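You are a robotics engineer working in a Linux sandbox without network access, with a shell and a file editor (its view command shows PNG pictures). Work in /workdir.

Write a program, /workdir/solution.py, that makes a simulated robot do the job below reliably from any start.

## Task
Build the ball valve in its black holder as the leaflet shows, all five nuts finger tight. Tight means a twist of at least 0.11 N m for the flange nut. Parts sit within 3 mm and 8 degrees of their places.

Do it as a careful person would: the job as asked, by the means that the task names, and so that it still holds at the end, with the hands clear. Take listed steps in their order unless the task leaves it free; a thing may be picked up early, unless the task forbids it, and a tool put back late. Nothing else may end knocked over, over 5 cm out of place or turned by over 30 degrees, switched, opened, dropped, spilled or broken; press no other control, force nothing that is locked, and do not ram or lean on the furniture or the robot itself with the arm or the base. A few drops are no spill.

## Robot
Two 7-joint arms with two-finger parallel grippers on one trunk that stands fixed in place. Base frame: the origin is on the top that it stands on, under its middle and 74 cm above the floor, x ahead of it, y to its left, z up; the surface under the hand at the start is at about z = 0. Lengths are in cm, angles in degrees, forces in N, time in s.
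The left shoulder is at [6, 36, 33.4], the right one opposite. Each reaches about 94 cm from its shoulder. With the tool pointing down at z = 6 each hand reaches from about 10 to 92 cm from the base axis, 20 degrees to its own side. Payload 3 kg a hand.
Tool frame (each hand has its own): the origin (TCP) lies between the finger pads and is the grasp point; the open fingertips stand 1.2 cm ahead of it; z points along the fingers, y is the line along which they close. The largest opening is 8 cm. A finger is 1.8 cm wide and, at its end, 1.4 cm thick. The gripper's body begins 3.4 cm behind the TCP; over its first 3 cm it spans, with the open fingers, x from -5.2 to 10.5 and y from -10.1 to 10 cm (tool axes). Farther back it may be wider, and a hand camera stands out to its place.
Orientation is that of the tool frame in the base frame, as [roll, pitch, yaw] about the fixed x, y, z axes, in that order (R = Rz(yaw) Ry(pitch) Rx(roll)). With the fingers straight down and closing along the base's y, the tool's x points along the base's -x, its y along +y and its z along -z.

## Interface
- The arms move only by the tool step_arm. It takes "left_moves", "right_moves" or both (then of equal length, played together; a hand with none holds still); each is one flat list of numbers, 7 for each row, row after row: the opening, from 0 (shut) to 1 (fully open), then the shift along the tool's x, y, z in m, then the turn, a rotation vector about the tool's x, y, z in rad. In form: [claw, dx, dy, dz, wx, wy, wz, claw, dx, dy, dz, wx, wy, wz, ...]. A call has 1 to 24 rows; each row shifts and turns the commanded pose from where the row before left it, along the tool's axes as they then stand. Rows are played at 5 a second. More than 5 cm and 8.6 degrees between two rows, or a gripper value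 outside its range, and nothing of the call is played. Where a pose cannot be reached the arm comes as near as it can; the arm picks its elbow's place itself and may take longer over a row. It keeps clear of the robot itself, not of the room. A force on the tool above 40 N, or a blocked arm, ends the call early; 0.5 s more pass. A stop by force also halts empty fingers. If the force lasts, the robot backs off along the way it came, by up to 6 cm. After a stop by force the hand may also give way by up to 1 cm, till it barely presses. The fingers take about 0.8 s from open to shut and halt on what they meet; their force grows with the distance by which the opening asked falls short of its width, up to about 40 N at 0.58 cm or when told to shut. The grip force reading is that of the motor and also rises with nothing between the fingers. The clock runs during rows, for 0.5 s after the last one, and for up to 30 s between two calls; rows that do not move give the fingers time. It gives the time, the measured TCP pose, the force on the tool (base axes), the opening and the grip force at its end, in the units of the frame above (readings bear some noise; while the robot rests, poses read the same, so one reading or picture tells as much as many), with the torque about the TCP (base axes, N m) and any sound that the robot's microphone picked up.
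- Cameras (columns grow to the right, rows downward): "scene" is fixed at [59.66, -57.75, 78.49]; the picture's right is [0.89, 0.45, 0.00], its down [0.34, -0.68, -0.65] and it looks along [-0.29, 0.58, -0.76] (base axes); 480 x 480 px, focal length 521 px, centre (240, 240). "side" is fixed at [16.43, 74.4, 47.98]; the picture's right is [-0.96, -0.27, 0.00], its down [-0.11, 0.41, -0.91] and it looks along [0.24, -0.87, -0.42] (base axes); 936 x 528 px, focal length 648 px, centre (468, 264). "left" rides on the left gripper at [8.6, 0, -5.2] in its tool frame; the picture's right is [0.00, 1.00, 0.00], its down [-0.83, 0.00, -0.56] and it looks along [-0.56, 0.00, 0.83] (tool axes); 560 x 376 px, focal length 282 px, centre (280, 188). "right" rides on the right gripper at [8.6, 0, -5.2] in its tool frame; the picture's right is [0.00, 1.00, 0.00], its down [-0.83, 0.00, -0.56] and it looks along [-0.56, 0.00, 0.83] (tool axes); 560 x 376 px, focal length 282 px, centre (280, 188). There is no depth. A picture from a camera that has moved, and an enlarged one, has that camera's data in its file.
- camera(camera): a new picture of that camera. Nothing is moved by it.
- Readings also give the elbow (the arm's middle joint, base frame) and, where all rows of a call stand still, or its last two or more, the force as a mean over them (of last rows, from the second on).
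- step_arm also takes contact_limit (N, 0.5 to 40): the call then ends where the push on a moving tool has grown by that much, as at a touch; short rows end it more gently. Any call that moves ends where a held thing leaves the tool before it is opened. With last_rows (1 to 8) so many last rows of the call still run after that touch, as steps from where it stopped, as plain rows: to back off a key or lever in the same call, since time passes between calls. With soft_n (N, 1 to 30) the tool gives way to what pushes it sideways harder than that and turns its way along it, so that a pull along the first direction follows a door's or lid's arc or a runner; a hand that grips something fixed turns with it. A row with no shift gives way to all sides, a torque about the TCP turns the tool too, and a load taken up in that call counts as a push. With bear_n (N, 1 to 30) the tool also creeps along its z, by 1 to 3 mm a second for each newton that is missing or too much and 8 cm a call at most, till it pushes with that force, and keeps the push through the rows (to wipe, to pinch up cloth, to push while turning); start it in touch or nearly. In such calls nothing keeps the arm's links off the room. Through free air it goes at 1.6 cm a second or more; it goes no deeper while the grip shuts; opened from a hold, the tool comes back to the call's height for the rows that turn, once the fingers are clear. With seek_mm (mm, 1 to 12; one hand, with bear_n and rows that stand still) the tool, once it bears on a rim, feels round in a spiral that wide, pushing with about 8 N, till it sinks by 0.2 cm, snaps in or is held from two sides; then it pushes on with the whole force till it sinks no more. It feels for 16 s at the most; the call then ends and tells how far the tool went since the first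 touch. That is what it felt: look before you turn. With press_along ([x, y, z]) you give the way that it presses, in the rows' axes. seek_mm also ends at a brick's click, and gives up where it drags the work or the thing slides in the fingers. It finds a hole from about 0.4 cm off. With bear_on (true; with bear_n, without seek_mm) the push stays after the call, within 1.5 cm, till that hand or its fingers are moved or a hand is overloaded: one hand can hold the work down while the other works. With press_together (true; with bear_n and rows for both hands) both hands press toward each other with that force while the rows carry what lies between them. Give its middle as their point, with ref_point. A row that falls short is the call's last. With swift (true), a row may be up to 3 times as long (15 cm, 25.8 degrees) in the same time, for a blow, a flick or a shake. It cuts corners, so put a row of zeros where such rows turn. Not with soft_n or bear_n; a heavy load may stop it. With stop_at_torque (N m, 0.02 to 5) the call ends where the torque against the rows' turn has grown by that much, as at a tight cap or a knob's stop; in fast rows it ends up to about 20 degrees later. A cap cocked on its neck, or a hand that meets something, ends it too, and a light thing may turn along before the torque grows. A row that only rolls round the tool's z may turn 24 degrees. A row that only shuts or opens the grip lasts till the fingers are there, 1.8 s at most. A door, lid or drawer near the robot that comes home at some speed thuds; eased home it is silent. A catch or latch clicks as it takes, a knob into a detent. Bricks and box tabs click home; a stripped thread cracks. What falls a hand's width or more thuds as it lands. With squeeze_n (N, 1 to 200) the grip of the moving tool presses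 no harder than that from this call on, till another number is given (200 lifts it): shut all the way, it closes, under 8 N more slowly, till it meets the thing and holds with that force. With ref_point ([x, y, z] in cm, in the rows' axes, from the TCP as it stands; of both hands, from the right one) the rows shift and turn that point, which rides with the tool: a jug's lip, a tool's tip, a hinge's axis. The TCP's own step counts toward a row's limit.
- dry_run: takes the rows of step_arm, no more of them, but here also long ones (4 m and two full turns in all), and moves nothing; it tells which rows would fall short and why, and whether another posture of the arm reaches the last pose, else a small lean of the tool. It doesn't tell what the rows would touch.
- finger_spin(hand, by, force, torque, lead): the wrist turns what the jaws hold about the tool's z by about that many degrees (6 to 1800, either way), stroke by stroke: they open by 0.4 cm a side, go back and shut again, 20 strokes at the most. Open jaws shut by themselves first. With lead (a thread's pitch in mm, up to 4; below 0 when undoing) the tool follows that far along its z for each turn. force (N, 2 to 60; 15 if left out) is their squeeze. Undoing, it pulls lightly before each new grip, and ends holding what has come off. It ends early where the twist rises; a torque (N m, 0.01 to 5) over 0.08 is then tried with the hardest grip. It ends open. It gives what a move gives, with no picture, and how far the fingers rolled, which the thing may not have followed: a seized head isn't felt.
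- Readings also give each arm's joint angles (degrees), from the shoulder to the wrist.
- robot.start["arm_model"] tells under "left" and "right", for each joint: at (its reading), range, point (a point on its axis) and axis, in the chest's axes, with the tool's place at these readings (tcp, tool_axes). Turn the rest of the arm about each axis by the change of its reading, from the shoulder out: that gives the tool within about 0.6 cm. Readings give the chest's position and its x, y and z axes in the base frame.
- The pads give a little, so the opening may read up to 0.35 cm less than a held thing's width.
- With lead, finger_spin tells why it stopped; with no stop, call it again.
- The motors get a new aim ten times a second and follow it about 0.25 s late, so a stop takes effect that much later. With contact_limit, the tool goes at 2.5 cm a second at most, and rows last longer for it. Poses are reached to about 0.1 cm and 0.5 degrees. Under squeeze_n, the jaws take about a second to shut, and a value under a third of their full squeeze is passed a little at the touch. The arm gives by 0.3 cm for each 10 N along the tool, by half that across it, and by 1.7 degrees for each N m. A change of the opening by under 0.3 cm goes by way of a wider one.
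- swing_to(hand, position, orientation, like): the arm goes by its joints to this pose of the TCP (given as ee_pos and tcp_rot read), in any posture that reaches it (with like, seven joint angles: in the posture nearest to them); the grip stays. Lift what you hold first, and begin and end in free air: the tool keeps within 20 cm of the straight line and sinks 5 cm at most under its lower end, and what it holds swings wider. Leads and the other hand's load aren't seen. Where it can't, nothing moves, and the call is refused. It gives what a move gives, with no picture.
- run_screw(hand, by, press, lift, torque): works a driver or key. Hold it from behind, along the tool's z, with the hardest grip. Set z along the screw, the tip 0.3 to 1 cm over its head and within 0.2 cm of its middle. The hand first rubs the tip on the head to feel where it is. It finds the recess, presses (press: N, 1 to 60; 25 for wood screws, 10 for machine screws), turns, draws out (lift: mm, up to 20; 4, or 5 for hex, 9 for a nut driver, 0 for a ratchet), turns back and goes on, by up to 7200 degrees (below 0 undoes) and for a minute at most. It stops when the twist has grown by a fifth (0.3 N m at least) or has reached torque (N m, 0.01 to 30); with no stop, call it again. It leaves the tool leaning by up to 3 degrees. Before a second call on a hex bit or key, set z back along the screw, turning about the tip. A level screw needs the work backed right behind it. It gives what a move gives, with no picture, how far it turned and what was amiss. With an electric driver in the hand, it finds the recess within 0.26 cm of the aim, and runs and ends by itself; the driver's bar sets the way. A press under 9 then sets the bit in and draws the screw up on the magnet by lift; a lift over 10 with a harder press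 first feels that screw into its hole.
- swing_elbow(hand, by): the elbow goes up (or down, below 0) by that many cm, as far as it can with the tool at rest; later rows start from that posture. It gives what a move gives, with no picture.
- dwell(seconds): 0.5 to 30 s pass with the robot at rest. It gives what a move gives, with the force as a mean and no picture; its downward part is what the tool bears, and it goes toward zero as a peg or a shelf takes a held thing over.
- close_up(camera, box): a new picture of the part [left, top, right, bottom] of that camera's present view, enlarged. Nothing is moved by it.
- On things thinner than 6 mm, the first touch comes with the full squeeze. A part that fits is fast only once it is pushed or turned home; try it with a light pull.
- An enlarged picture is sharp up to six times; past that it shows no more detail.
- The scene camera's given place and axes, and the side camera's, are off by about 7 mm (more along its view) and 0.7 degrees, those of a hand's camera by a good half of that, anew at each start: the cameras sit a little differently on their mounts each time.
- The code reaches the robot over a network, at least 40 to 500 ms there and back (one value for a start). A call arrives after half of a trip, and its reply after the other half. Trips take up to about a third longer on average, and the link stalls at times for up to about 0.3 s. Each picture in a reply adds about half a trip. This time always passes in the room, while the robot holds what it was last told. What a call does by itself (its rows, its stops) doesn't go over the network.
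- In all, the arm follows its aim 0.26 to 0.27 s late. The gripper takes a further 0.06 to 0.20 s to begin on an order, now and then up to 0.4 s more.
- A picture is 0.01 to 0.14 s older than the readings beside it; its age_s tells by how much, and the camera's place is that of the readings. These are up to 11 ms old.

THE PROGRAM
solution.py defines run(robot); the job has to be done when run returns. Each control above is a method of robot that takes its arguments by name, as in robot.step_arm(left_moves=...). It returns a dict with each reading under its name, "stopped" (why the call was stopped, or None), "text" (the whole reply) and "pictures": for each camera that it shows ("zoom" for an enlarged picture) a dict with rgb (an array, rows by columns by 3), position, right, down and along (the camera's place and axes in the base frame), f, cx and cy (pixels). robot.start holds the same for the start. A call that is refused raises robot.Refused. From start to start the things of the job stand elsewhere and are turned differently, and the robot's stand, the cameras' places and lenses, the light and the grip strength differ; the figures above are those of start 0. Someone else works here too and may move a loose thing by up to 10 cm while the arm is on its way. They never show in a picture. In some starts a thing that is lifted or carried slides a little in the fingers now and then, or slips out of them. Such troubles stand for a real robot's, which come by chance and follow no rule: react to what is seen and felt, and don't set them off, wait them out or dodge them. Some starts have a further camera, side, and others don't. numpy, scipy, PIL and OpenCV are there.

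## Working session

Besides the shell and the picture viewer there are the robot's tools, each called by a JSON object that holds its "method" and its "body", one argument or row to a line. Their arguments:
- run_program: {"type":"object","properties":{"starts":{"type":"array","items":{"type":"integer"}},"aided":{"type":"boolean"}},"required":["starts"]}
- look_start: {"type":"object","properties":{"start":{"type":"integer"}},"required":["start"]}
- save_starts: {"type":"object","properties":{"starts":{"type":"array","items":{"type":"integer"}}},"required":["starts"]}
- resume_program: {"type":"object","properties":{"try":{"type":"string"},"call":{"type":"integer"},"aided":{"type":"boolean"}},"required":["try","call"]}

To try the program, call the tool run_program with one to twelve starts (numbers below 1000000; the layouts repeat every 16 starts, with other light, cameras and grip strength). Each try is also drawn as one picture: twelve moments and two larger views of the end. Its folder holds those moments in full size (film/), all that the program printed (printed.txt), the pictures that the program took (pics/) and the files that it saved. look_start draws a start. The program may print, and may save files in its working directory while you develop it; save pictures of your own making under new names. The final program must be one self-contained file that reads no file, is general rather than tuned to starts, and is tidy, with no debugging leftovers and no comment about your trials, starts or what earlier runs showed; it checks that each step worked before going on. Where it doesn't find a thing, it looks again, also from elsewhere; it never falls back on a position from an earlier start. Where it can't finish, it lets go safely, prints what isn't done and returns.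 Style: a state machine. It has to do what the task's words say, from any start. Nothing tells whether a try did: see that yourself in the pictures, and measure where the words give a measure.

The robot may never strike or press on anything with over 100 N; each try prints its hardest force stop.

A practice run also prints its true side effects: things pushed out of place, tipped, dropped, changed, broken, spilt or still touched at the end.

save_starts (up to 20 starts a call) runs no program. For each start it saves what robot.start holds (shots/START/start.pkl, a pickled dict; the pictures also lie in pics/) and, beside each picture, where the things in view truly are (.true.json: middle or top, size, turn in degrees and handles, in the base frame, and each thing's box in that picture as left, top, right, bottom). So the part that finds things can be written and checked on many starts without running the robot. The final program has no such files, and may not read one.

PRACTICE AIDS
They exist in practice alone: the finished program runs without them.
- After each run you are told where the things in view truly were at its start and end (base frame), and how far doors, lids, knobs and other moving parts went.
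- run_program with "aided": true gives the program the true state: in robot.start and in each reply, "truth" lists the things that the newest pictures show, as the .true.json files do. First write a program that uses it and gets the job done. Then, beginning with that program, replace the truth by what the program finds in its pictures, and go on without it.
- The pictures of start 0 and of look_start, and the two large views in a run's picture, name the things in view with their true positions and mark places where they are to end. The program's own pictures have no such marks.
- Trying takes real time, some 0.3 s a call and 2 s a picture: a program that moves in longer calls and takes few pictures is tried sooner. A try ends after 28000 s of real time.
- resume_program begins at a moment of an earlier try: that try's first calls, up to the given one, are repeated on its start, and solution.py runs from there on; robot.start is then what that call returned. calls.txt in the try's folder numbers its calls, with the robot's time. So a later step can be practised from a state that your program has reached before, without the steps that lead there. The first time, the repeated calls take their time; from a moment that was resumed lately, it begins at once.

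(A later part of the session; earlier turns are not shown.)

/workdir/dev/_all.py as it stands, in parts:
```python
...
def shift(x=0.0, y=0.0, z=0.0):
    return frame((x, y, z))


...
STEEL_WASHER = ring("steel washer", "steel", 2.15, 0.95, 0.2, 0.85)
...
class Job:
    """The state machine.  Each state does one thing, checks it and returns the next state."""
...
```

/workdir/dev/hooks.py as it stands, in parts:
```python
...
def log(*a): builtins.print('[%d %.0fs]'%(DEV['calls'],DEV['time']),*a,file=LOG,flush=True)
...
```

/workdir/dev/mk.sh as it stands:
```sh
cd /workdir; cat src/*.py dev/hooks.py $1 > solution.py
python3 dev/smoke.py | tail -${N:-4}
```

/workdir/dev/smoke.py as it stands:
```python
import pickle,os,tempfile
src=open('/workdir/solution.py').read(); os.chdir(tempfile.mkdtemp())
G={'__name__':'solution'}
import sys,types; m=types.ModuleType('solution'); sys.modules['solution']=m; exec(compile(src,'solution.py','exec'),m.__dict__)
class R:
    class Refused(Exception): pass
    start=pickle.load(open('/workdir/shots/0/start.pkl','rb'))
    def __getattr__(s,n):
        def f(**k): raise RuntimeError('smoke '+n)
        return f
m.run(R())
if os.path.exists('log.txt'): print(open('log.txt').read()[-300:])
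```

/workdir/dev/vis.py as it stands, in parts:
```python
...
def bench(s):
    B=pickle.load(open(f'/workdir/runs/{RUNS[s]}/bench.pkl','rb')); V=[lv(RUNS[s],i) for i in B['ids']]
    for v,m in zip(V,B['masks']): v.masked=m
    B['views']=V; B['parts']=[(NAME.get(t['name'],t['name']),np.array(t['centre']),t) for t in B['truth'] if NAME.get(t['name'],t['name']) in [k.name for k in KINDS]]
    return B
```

```bash
cd /workdir; ls runs | tail -45 | tr '\n' ' '; cat dev/resume.txt; for r in runs/031*; do echo $r; tail -2 $r/log.txt | cut -c1-200; grep cpu $r/log.txt | tail -2 | head -1; done
```

```text
023_start39 023_start40 023_start41 023_start44 023_start46 024_start35 025_start49 025_start51 025_start53 025_start54 025_start55 025_start58 025_start59 025_start63 026_start49 027_start49 028_start54 029_start65 029_start66 029_start69 029_start70 029_start71 029_start74 029_start77 029_start79 030_start80 030_start83 030_start84 030_start88 030_start89 030_start91 030_start92 030_start94 031_start101 031_start103 031_start106 031_start107 031_start109 031_start111 031_start97 031_start99 032_start100 032_start105 032_start119 032_start122 runs/031_start101
[1461 3262s] RECOVER steel washer cpu 451 real 2693 rss 415
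[1461 3262s]   PRINT left: 2 sim 3262 cpu 451
[1461 3262s] RECOVER steel washer cpu 451 real 2693 rss 415
runs/031_start103
[881 1730s] RECOVER nut cpu 180 real 1718 rss 321
[881 1730s]   PRINT left: 1 sim 1730 cpu 180
[881 1730s] RECOVER nut cpu 180 real 1718 rss 321
runs/031_start106
[1009 1872s]   PRINT The valve is built.
[1009 1872s]   PRINT left: 0 sim 1872 cpu 169
[997 1847s] FINISH  cpu 166 real 1964 rss 295
runs/031_start107
[1151 2324s]   PRINT The valve is built.
[1151 2324s]   PRINT left: 0 sim 2324 cpu 353
[1139 2295s] FINISH  cpu 350 real 2427 rss 311
runs/031_start109
[1013 1885s]   PRINT The valve is built.
[1013 1885s]   PRINT left: 0 sim 1885 cpu 218
[1001 1862s] FINISH  cpu 215 real 2005 rss 325
runs/031_start111
[1728 3849s] RECOVER steel washer cpu 478 real 3008 rss 453
[1728 3849s]   PRINT left: 2 sim 3849 cpu 478
[1728 3849s] RECOVER steel washer cpu 478 real 3008 rss 453
runs/031_start97
[997 1935s]   PRINT The valve is built.
[997 1935s]   PRINT left: 0 sim 1935 cpu 189
[985 1908s] FINISH  cpu 186 real 2047 rss 315
runs/031_start99
[992 1836s]   PRINT The valve is built.
[992 1836s]   PRINT left: 0 sim 1836 cpu 171
[980 1810s] FINISH  cpu 168 real 1998 rss 302cat: dev/resume.txt: No such file or directory
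```

```bash
cd /workdir; free -m; cat dev/e4.py > dev/e8.py; cat >> dev/e8.py <<'E'
FIRST=[True,True]
_ins=Job.insert
def insert(j):
    if j.kind is STEEL_WASHER and FIRST[0]:
        FIRST[0]=False
        off=[0.16,-0.16,0.2,-0.2][int(j.bench.arms[0].readings['time']*10)%4]
        j.held=shift(x=off)@j.held; log('  OFFSET',off)
    return _ins(j)
Job.insert=insert
_ii=Job.is_in
def is_in(j):
    r=_ii(j)
    if j.kind is STEEL_WASHER and FIRST[1]:
        FIRST[1]=False; log('  FORCED RELEASE'); return True
    return r
Job.is_in=is_in
E
sh dev/mk.sh dev/e8.py
```

```text
               total        used        free      shared  buff/cache   available
Mem:            3984         415        3353          13         512        3569
Swap:              0           0           0

[7 0s] RECOVER seat cpu 1 real 0 rss 103
[7 0s]   PRINT left: 15 sim 0 cpu 1
```

{"method": "run_program", "body": {
  "starts": [127,117,135,112,114,120,124,126],
  "aided": true
}}

```text
start 127: the program ran to its end; ended at 2075 s after 1034 calls; force stops 0; side effects: none; picture: runs/033_start127/film.png
truly, at the start (base frame, cm): valve seat middle [15.6, -2.1, 2.7], turned -45.0 degrees; valve seat middle [11.0, 2.5, 2.7], turned -45.0 degrees; valve ball middle [2.1, -14.9, 5.8], turned -33.0 degrees; thrust washer middle [20.9, 3.2, 1.8], turned -45.0 degrees; bonnet gasket middle [12.8, 16.6, 1.5], turned -48.0 degrees; valve bonnet middle [16.8, -13.9, 1.6], turned 68.0 degrees; packing ring middle [28.2, -22.7, 0.4], turned 170.0 degrees; gland bush middle [40.7, -15.9, 0.6], turned -154.0 degrees; valve lever middle [52.3, -23.6, 1.3], turned -42.0 degrees; steel washer middle [21.3, 9.2, 0.9], turned -34.0 degrees; flange nut middle [56.4, -47.6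, 0.6], turned 121.0 degrees; flange nut middle [49.9, -34.9, 1.4], turned 51.0 degrees; flange nut middle [41.6, -47.2, 0.6], turned -110.0 degrees; flange nut middle [43.3, -22.6, 1.4], turned -26.0 degrees; flange nut middle [29.6, -36.6, 0.6], turned 79.0 degrees; leaflet middle [52.0, 4.3, 13.3], turned -45.0 degrees
truly, at the end (base frame, cm): valve seat middle [30.5, -7.8, 4.0], turned -46.0 degrees; valve seat middle [33.2, -10.6, 4.0], turned -46.0 degrees; valve ball middle [31.8, -9.2, 7.4], turned -48.0 degrees; thrust washer middle [31.8, -9.2, 6.0], turned -74.0 degrees; bonnet gasket middle [31.8, -9.2, 6.4], turned -46.0 degrees; valve bonnet middle [31.8, -9.2, 8.1], turned 134.0 degrees; packing ring middle [31.8, -9.2, 8.8], turned 179.0 degrees; gland bush middle [31.8, -9.2, 9.9], turned -141.0 degrees; valve lever middle [35.5, -12.6, 11.1], turned -43.0 degrees; steel washer middle [31.8, -9.2, 11.7], turned -66.0 degrees; flange nut middle [28.0, -8.0, 8.0], turned 152.0 degrees; flange nut middle [35.6, -10.4, 8.0], turned -88.0 degrees; flange nut middle [30.7, -5.4, 8.0], turned -88.0 degrees; flange nut middle [32.9, -13.0, 8.0], turned -30.0 degrees; flange nut middle [31.8, -9.3, 12.4], turned 8.0 degrees
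The valve is built.
left: 0 sim 2075 cpu 161

start 117: the program ran to its end; ended at 2024 s after 916 calls; force stops 0; side effects: none; picture: runs/033_start117/film.png
truly, at the start (base frame, cm): valve seat middle [29.5, 27.5, 2.7], turned -90.0 degrees; valve seat middle [29.5, 34.0, 2.7], turned -90.0 degrees; valve ball middle [29.4, 45.9, 6.6], turned -176.0 degrees; thrust washer middle [37.0, 27.5, 1.8], turned -90.0 degrees; bonnet gasket middle [40.5, 37.3, 1.8], turned -65.0 degrees; valve bonnet middle [22.0, 19.5, 2.0], turned 75.0 degrees; packing ring middle [44.6, 3.0, 0.4], turned 110.0 degrees; gland bush middle [21.6, -19.7, 0.6], turned -174.0 degrees; valve lever middle [33.4, -18.5, 1.3], turned -63.0 degrees; steel washer middle [43.2, 29.2, 0.9], turned -97.0 degrees; flange nut middle [36.2, -0.2, 0.8], turned -3.0 degrees; flange nut middle [52.7, -13.1, 0.6], turned -124.0 degrees; flange nut middle [27.7, -7.1, 1.4], turned 33.0 degrees; flange nut middle [26.5, 8.1, 0.6], turned -134.0 degrees; flange nut middle [49.3, -14.4, 0.8], turned 168.0 degrees; leaflet middle [59.4, 12.4, 13.3], turned -91.0 degrees
truly, at the end (base frame, cm): valve seat middle [36.0, 12.9, 4.0], turned -90.0 degrees; valve seat middle [36.1, 9.1, 4.0], turned -89.0 degrees; valve ball middle [36.0, 10.9, 7.4], turned 89.0 degrees; thrust washer middle [36.0, 10.9, 6.1], turned -63.0 degrees; bonnet gasket middle [36.0, 10.9, 6.4], turned -89.0 degrees; valve bonnet middle [36.0, 10.9, 8.1], turned 91.0 degrees; packing ring middle [36.0, 10.9, 8.8], turned 141.0 degrees; gland bush middle [36.0, 10.9, 9.9], turned -129.0 degrees; valve lever middle [35.9, 5.9, 10.5], turned -91.0 degrees; steel washer middle [48.2, 7.0, 0.1], turned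 125.0 degrees; flange nut middle [34.1, 7.5, 8.0], turned -72.0 degrees; flange nut middle [34.1, 14.5, 8.0], turned -71.0 degrees; flange nut middle [37.9, 14.5, 8.0], turned 169.0 degrees; flange nut middle [37.9, 7.5, 8.0], turned 169.0 degrees; flange nut middle [49.3, -14.4, 0.8], turned 168.0 degrees; ball valve housing middle [36.0, 11.0, 5.0], turned -90.0 degrees
steel washer: it is not in its place
steel washer: it cannot be reached
steel washer: it cannot be reached
steel washer: it cannot be reached
steel washer: it cannot be reached
steel washer: it cannot be reached
steel washer: it cannot be reached
left: 2 sim 2024 cpu 257

start 135: the program ran to its end; ended at 2704 s after 1152 calls; force stops 0; side effects: none; picture: runs/033_start135/film.png
truly, at the start (base frame, cm): valve seat middle [24.5, 22.5, 2.7], turned -90.0 degrees; valve seat middle [24.5, 29.0, 2.7], turned -90.0 degrees; valve ball middle [10.6, 22.7, 5.8], turned 83.0 degrees; thrust washer middle [32.0, 22.5, 1.8], turned -90.0 degrees; bonnet gasket middle [37.6, 35.7, 1.5], turned -88.0 degrees; valve bonnet middle [10.7, 9.8, 1.6], turned 27.0 degrees; packing ring middle [46.1, -26.5, 0.4], turned 80.0 degrees; gland bush middle [41.3, -36.1, 0.6], turned 121.0 degrees; valve lever middle [40.0, -18.4, 1.9], turned -89.0 degrees; steel washer middle [31.9, 26.7, 0.9], turned -95.0 degrees; flange nut middle [21.2, -19.8, 1.4], turned -167.0 degrees; flange nut middle [42.3, 1.6, 0.6], turned 3.0 degrees; flange nut middle [21.7, 7.5, 0.6], turned -117.0 degrees; flange nut middle [50.2, -25.2, 0.6], turned 134.0 degrees; flange nut middle [21.7, 1.6, 0.6], turned 100.0 degrees; leaflet middle [57.6, 3.3, 13.3], turned -95.0 degrees
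truly, at the end (base frame, cm): valve seat middle [31.0, 8.0, 4.0], turned -90.0 degrees; valve seat middle [31.0, 4.1, 4.0], turned -90.0 degrees; valve ball middle [31.0, 5.9, 7.4], turned 87.0 degrees; thrust washer middle [31.0, 5.9, 6.1], turned -134.0 degrees; bonnet gasket middle [31.0, 6.0, 6.4], turned -90.0 degrees; valve bonnet middle [31.0, 6.0, 8.1], turned -90.0 degrees; packing ring middle [31.0, 5.9, 8.8], turned 121.0 degrees; gland bush middle [31.0, 5.9, 9.9], turned -124.0 degrees; valve lever middle [31.1, 0.9, 11.0], turned -89.0 degrees; steel washer middle [31.0, 5.9, 11.7], turned 61.0 degrees; flange nut middle [32.9, 9.5, 8.0], turned -130.0 degrees; flange nut middle [32.9, 2.5, 8.0], turned 168.0 degrees; flange nut middle [29.1, 2.5, 8.0], turned -74.0 degrees; flange nut middle [31.0, 5.8, 12.4], turned 142.0 degrees; flange nut middle [29.1, 9.5, 8.0], turned 49.0 degrees
gasket: it slipped out
bonnet: it has moved
steel washer: it is not in its place
The valve is built.
left: 0 sim 2704 cpu 289

start 112: the program ran to its end; ended at 1778 s after 932 calls; force stops 1, the hardest at 40 N; side effects: none; picture: runs/033_start112/film.png
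truly, at the start (base frame, cm): valve seat middle [29.5, 17.5, 2.7], turned -90.0 degrees; valve seat middle [29.5, 24.0, 2.7], turned -90.0 degrees; valve ball middle [22.2, 5.1, 5.8], turned 38.0 degrees; thrust washer middle [37.0, 17.5, 1.8], turned -90.0 degrees; bonnet gasket middle [41.9, 25.3, 1.5], turned -91.0 degrees; valve bonnet middle [9.1, -20.8, 1.6], turned -77.0 degrees; packing ring middle [45.0, 2.1, 0.4], turned -151.0 degrees; gland bush middle [16.8, -23.5, 0.6], turned -166.0 degrees; valve lever middle [36.1, -20.2, 1.6], turned -101.0 degrees; steel washer middle [43.5, 17.5, 1.7], turned -90.0 degrees; flange nut middle [18.3, -0.9, 0.6], turned -80.0 degrees; flange nut middle [35.0, -9.3, 0.6], turned 123.0 degrees; flange nut middle [62.0, -22.3, 0.6], turned -164.0 degrees; flange nut middle [44.1, -5.6, 0.6], turned -36.0 degrees; flange nut middle [39.2, -35.1, 1.4], turned -19.0 degrees; leaflet middle [62.1, 5.6, 13.3], turned -96.0 degrees
truly, at the end (base frame, cm): valve seat middle [36.0, 2.9, 4.0], turned -90.0 degrees; valve seat middle [36.1, -1.0, 4.0], turned -90.0 degrees; valve ball middle [36.1, 0.9, 7.4], turned 87.0 degrees; thrust washer middle [36.1, 0.9, 6.0], turned -83.0 degrees; bonnet gasket middle [36.1, 1.0, 6.4], turned -90.0 degrees; valve bonnet middle [36.1, 1.0, 8.1], turned -90.0 degrees; packing ring middle [36.1, 1.0, 8.8], turned -135.0 degrees; gland bush middle [36.1, 1.0, 9.9], turned -147.0 degrees; valve lever middle [36.2, -4.0, 11.0], turned -88.0 degrees; steel washer middle [36.1, 0.9, 11.7], turned -135.0 degrees; flange nut middle [37.9, 4.5, 8.0], turned -130.0 degrees; flange nut middle [37.9, -2.5, 8.0], turned 107.0 degrees; flange nut middle [34.1, -2.5, 8.0], turned 164.0 degrees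; flange nut middle [34.1, 4.5, 8.0], turned 46.0 degrees; flange nut middle [36.1, 0.9, 12.4], turned -40.0 degrees
The valve is built.
left: 0 sim 1778 cpu 143

start 114: the program ran to its end; ended at 1850 s after 951 calls; force stops 0; side effects: none; picture: runs/033_start114/film.png
truly, at the start (base frame, cm): valve seat middle [15.6, -2.1, 2.7], turned -45.0 degrees; valve seat middle [11.0, 2.5, 2.7], turned -45.0 degrees; valve ball middle [25.6, 15.5, 5.8], turned 13.0 degrees; thrust washer middle [20.9, 3.2, 1.8], turned -45.0 degrees; bonnet gasket middle [10.7, 13.6, 1.5], turned -23.0 degrees; valve bonnet middle [34.9, -34.8, 2.0], turned -159.0 degrees; packing ring middle [25.3, -15.8, 0.4], turned 1.0 degrees; gland bush middle [51.7, -11.8, 1.1], turned -19.0 degrees; valve lever middle [47.7, -25.8, 1.3], turned -56.0 degrees; steel washer middle [21.0, 10.5, 0.9], turned -36.0 degrees; flange nut middle [44.0, -8.8, 0.6], turned 153.0 degrees; flange nut middle [50.6, -37.2, 1.4], turned -67.0 degrees; flange nut middle [44.0, -37.0, 1.4], turned 129.0 degrees; flange nut middle [43.3, -55.3, 0.6], turned 61.0 degrees; flange nut middle [28.5, -43.0, 0.6], turned 162.0 degrees; leaflet middle [53.7, 8.0, 13.3], turned -47.0 degrees
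truly, at the end (base frame, cm): valve seat middle [30.5, -7.9, 4.0], turned -45.0 degrees; valve seat middle [33.2, -10.5, 4.0], turned -45.0 degrees; valve ball middle [31.9, -9.2, 7.4], turned -49.0 degrees; thrust washer middle [31.9, -9.3, 6.1], turned -98.0 degrees; bonnet gasket middle [31.9, -9.1, 6.4], turned -45.0 degrees; valve bonnet middle [31.9, -9.2, 8.1], turned 135.0 degrees; packing ring middle [31.9, -9.2, 8.8], turned 0.0 degrees; gland bush middle [31.9, -9.2, 9.9], turned 102.0 degrees; valve lever middle [35.5, -12.7, 11.0], turned -44.0 degrees; steel washer middle [32.0, -9.2, 11.7], turned -82.0 degrees; flange nut middle [35.7, -10.3, 8.0], turned 153.0 degrees; flange nut middle [32.0, -9.3, 12.4], turned 8.0 degrees; flange nut middle [30.7, -5.4, 8.0], turned -85.0 degrees; flange nut middle [33.0, -13.0, 8.0], turned 92.0 degrees; flange nut middle [28.0, -8.1, 8.0], turned -87.0 degrees
The valve is built.
left: 0 sim 1850 cpu 152

start 120: the program ran to its end; ended at 3443 s after 1599 calls; force stops 0; side effects: none; picture: runs/033_start120/film.png
truly, at the start (base frame, cm): valve seat middle [29.5, 17.5, 2.7], turned -90.0 degrees; valve seat middle [29.5, 24.0, 2.7], turned -90.0 degrees; valve ball middle [15.3, 13.8, 5.8], turned -77.0 degrees; thrust washer middle [37.0, 17.5, 1.8], turned -90.0 degrees; bonnet gasket middle [40.1, 27.4, 1.8], turned -53.0 degrees; valve bonnet middle [7.6, -17.6, 1.6], turned -115.0 degrees; packing ring middle [53.7, -15.7, 0.4], turned -102.0 degrees; gland bush middle [40.5, -21.6, 1.4], turned 151.0 degrees; valve lever middle [34.3, -26.0, 1.3], turned -103.0 degrees; steel washer middle [42.0, 18.6, 0.9], turned -117.0 degrees; flange nut middle [44.3, 11.4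, 0.6], turned 142.0 degrees; flange nut middle [32.7, -37.4, 1.4], turned -126.0 degrees; flange nut middle [16.6, -1.5, 0.6], turned -107.0 degrees; flange nut middle [28.7, -25.4, 1.4], turned -132.0 degrees; flange nut middle [34.3, -15.9, 1.4], turned 102.0 degrees; leaflet middle [60.2, 12.3, 13.3], turned -96.0 degrees
truly, at the end (base frame, cm): valve seat middle [36.0, 3.0, 4.0], turned -90.0 degrees; valve seat middle [36.1, -0.9, 4.0], turned -90.0 degrees; valve ball middle [36.1, 1.0, 7.4], turned -89.0 degrees; thrust washer middle [36.0, 1.0, 6.1], turned -141.0 degrees; bonnet gasket middle [36.1, 1.1, 6.4], turned -90.0 degrees; valve bonnet middle [36.1, 1.0, 8.1], turned -90.0 degrees; packing ring middle [36.1, 1.0, 8.8], turned -56.0 degrees; gland bush middle [36.1, 1.0, 9.9], turned -166.0 degrees; valve lever middle [36.2, -4.0, 10.6], turned -89.0 degrees; steel washer middle [36.3, 1.2, 12.8], turned 163.0 degrees; flange nut middle [44.3, 11.4, 0.6], turned 142.0 degrees; flange nut middle [34.1, -2.4, 8.0], turned 168.0 degrees; flange nut middle [34.1, 4.6, 8.0], turned 168.0 degrees; flange nut middle [37.9, 4.6, 8.0], turned -74.0 degrees; flange nut middle [37.9, -2.4, 8.0], turned 48.0 degrees
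gland bush: it has moved
gland bush: it has moved
steel washer: it is not in its place
steel washer: no steel washer is to be seen
steel washer: no steel washer is to be seen
left: 2 sim 3443 cpu 432

start 124: the program ran to its end; ended at 1971 s after 976 calls; force stops 0; side effects: none; picture: runs/033_start124/film.png
truly, at the start (base frame, cm): valve seat middle [29.5, 22.5, 2.7], turned -90.0 degrees; valve seat middle [29.5, 29.0, 2.7], turned -90.0 degrees; valve ball middle [39.7, 40.9, 6.6], turned -100.0 degrees; thrust washer middle [37.0, 22.5, 1.8], turned -90.0 degrees; bonnet gasket middle [40.6, 32.7, 1.8], turned -86.0 degrees; valve bonnet middle [23.5, -1.6, 1.6], turned 105.0 degrees; packing ring middle [46.5, -7.8, 1.2], turned 119.0 degrees; gland bush middle [30.2, -33.1, 1.1], turned -90.0 degrees; valve lever middle [37.3, -17.5, 1.7], turned -92.0 degrees; steel washer middle [41.2, 24.7, 0.9], turned -80.0 degrees; flange nut middle [26.1, 13.7, 0.6], turned 40.0 degrees; flange nut middle [47.8, 6.0, 0.6], turned -74.0 degrees; flange nut middle [33.7, -26.3, 1.4], turned -83.0 degrees; flange nut middle [24.8, -25.3, 1.4], turned -47.0 degrees; flange nut middle [52.2, -19.9, 0.6], turned -175.0 degrees; leaflet middle [63.9, 4.2, 13.3], turned -91.0 degrees
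truly, at the end (base frame, cm): valve seat middle [36.0, 7.9, 4.0], turned -90.0 degrees; valve seat middle [36.0, 4.1, 4.0], turned -90.0 degrees; valve ball middle [36.0, 6.0, 7.4], turned -92.0 degrees; thrust washer middle [36.0, 6.0, 6.0], turned -74.0 degrees; bonnet gasket middle [36.0, 6.0, 6.4], turned -90.0 degrees; valve bonnet middle [36.0, 6.0, 8.1], turned 90.0 degrees; packing ring middle [36.0, 6.0, 8.8], turned 141.0 degrees; gland bush middle [36.0, 6.0, 9.9], turned -9.0 degrees; valve lever middle [36.1, 1.0, 11.1], turned -89.0 degrees; steel washer middle [36.0, 6.0, 11.7], turned -116.0 degrees; flange nut middle [37.9, 9.5, 8.0], turned -70.0 degrees; flange nut middle [34.1, 9.5, 8.0], turned -133.0 degrees; flange nut middle [36.0, 6.0, 12.4], turned -37.0 degrees; flange nut middle [34.1, 2.5, 8.0], turned -73.0 degrees; flange nut middle [37.9, 2.5, 8.0], turned -142.0 degrees
nut: it slipped out
gland bush: it cannot be reached
The valve is built.
left: 0 sim 1971 cpu 220

start 126: the program ran to its end; ended at 2048 s after 1060 calls; force stops 0; side effects: none; picture: runs/033_start126/film.png
truly, at the start (base frame, cm): valve seat middle [29.5, 27.5, 2.7], turned -90.0 degrees; valve seat middle [29.5, 34.0, 2.7], turned -90.0 degrees; valve ball middle [35.7, 45.8, 6.6], turned 92.0 degrees; thrust washer middle [37.0, 27.5, 1.8], turned -90.0 degrees; bonnet gasket middle [37.9, 37.3, 1.6], turned -91.0 degrees; valve bonnet middle [20.6, 7.5, 1.6], turned 121.0 degrees; packing ring middle [27.1, -14.9, 1.2], turned 71.0 degrees; gland bush middle [33.5, -32.9, 0.6], turned -69.0 degrees; valve lever middle [33.4, -12.9, 1.3], turned -73.0 degrees; steel washer middle [41.5, 30.0, 0.9], turned -84.0 degrees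; flange nut middle [46.6, 9.7, 0.6], turned -125.0 degrees; flange nut middle [56.7, -10.0, 0.6], turned 111.0 degrees; flange nut middle [47.6, -35.7, 0.6], turned -136.0 degrees; flange nut middle [35.8, -2.4, 1.4], turned 153.0 degrees; flange nut middle [48.7, -2.0, 0.8], turned -89.0 degrees; leaflet middle [62.6, 15.3, 13.3], turned -90.0 degrees
truly, at the end (base frame, cm): valve seat middle [36.0, 13.0, 4.0], turned -90.0 degrees; valve seat middle [36.0, 9.1, 4.0], turned -90.0 degrees; valve ball middle [36.0, 11.0, 7.4], turned 88.0 degrees; thrust washer middle [36.0, 10.9, 6.1], turned -67.0 degrees; bonnet gasket middle [36.0, 11.0, 6.4], turned -90.0 degrees; valve bonnet middle [36.0, 11.0, 8.1], turned 90.0 degrees; packing ring middle [36.0, 11.0, 8.8], turned 134.0 degrees; gland bush middle [36.0, 11.0, 9.9], turned 37.0 degrees; valve lever middle [36.2, 6.0, 11.0], turned -88.0 degrees; steel washer middle [36.0, 10.9, 11.7], turned 106.0 degrees; flange nut middle [37.9, 7.5, 8.0], turned -131.0 degrees; flange nut middle [34.1, 7.5, 8.0], turned 103.0 degrees; flange nut middle [37.9, 14.5, 8.0], turned -131.0 degrees; flange nut middle [34.1, 14.5, 8.0], turned 170.0 degrees; flange nut middle [36.0, 10.9, 12.4], turned 80.0 degrees
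steel washer: it is not in its place
The valve is built.
left: 0 sim 2048 cpu 257
```

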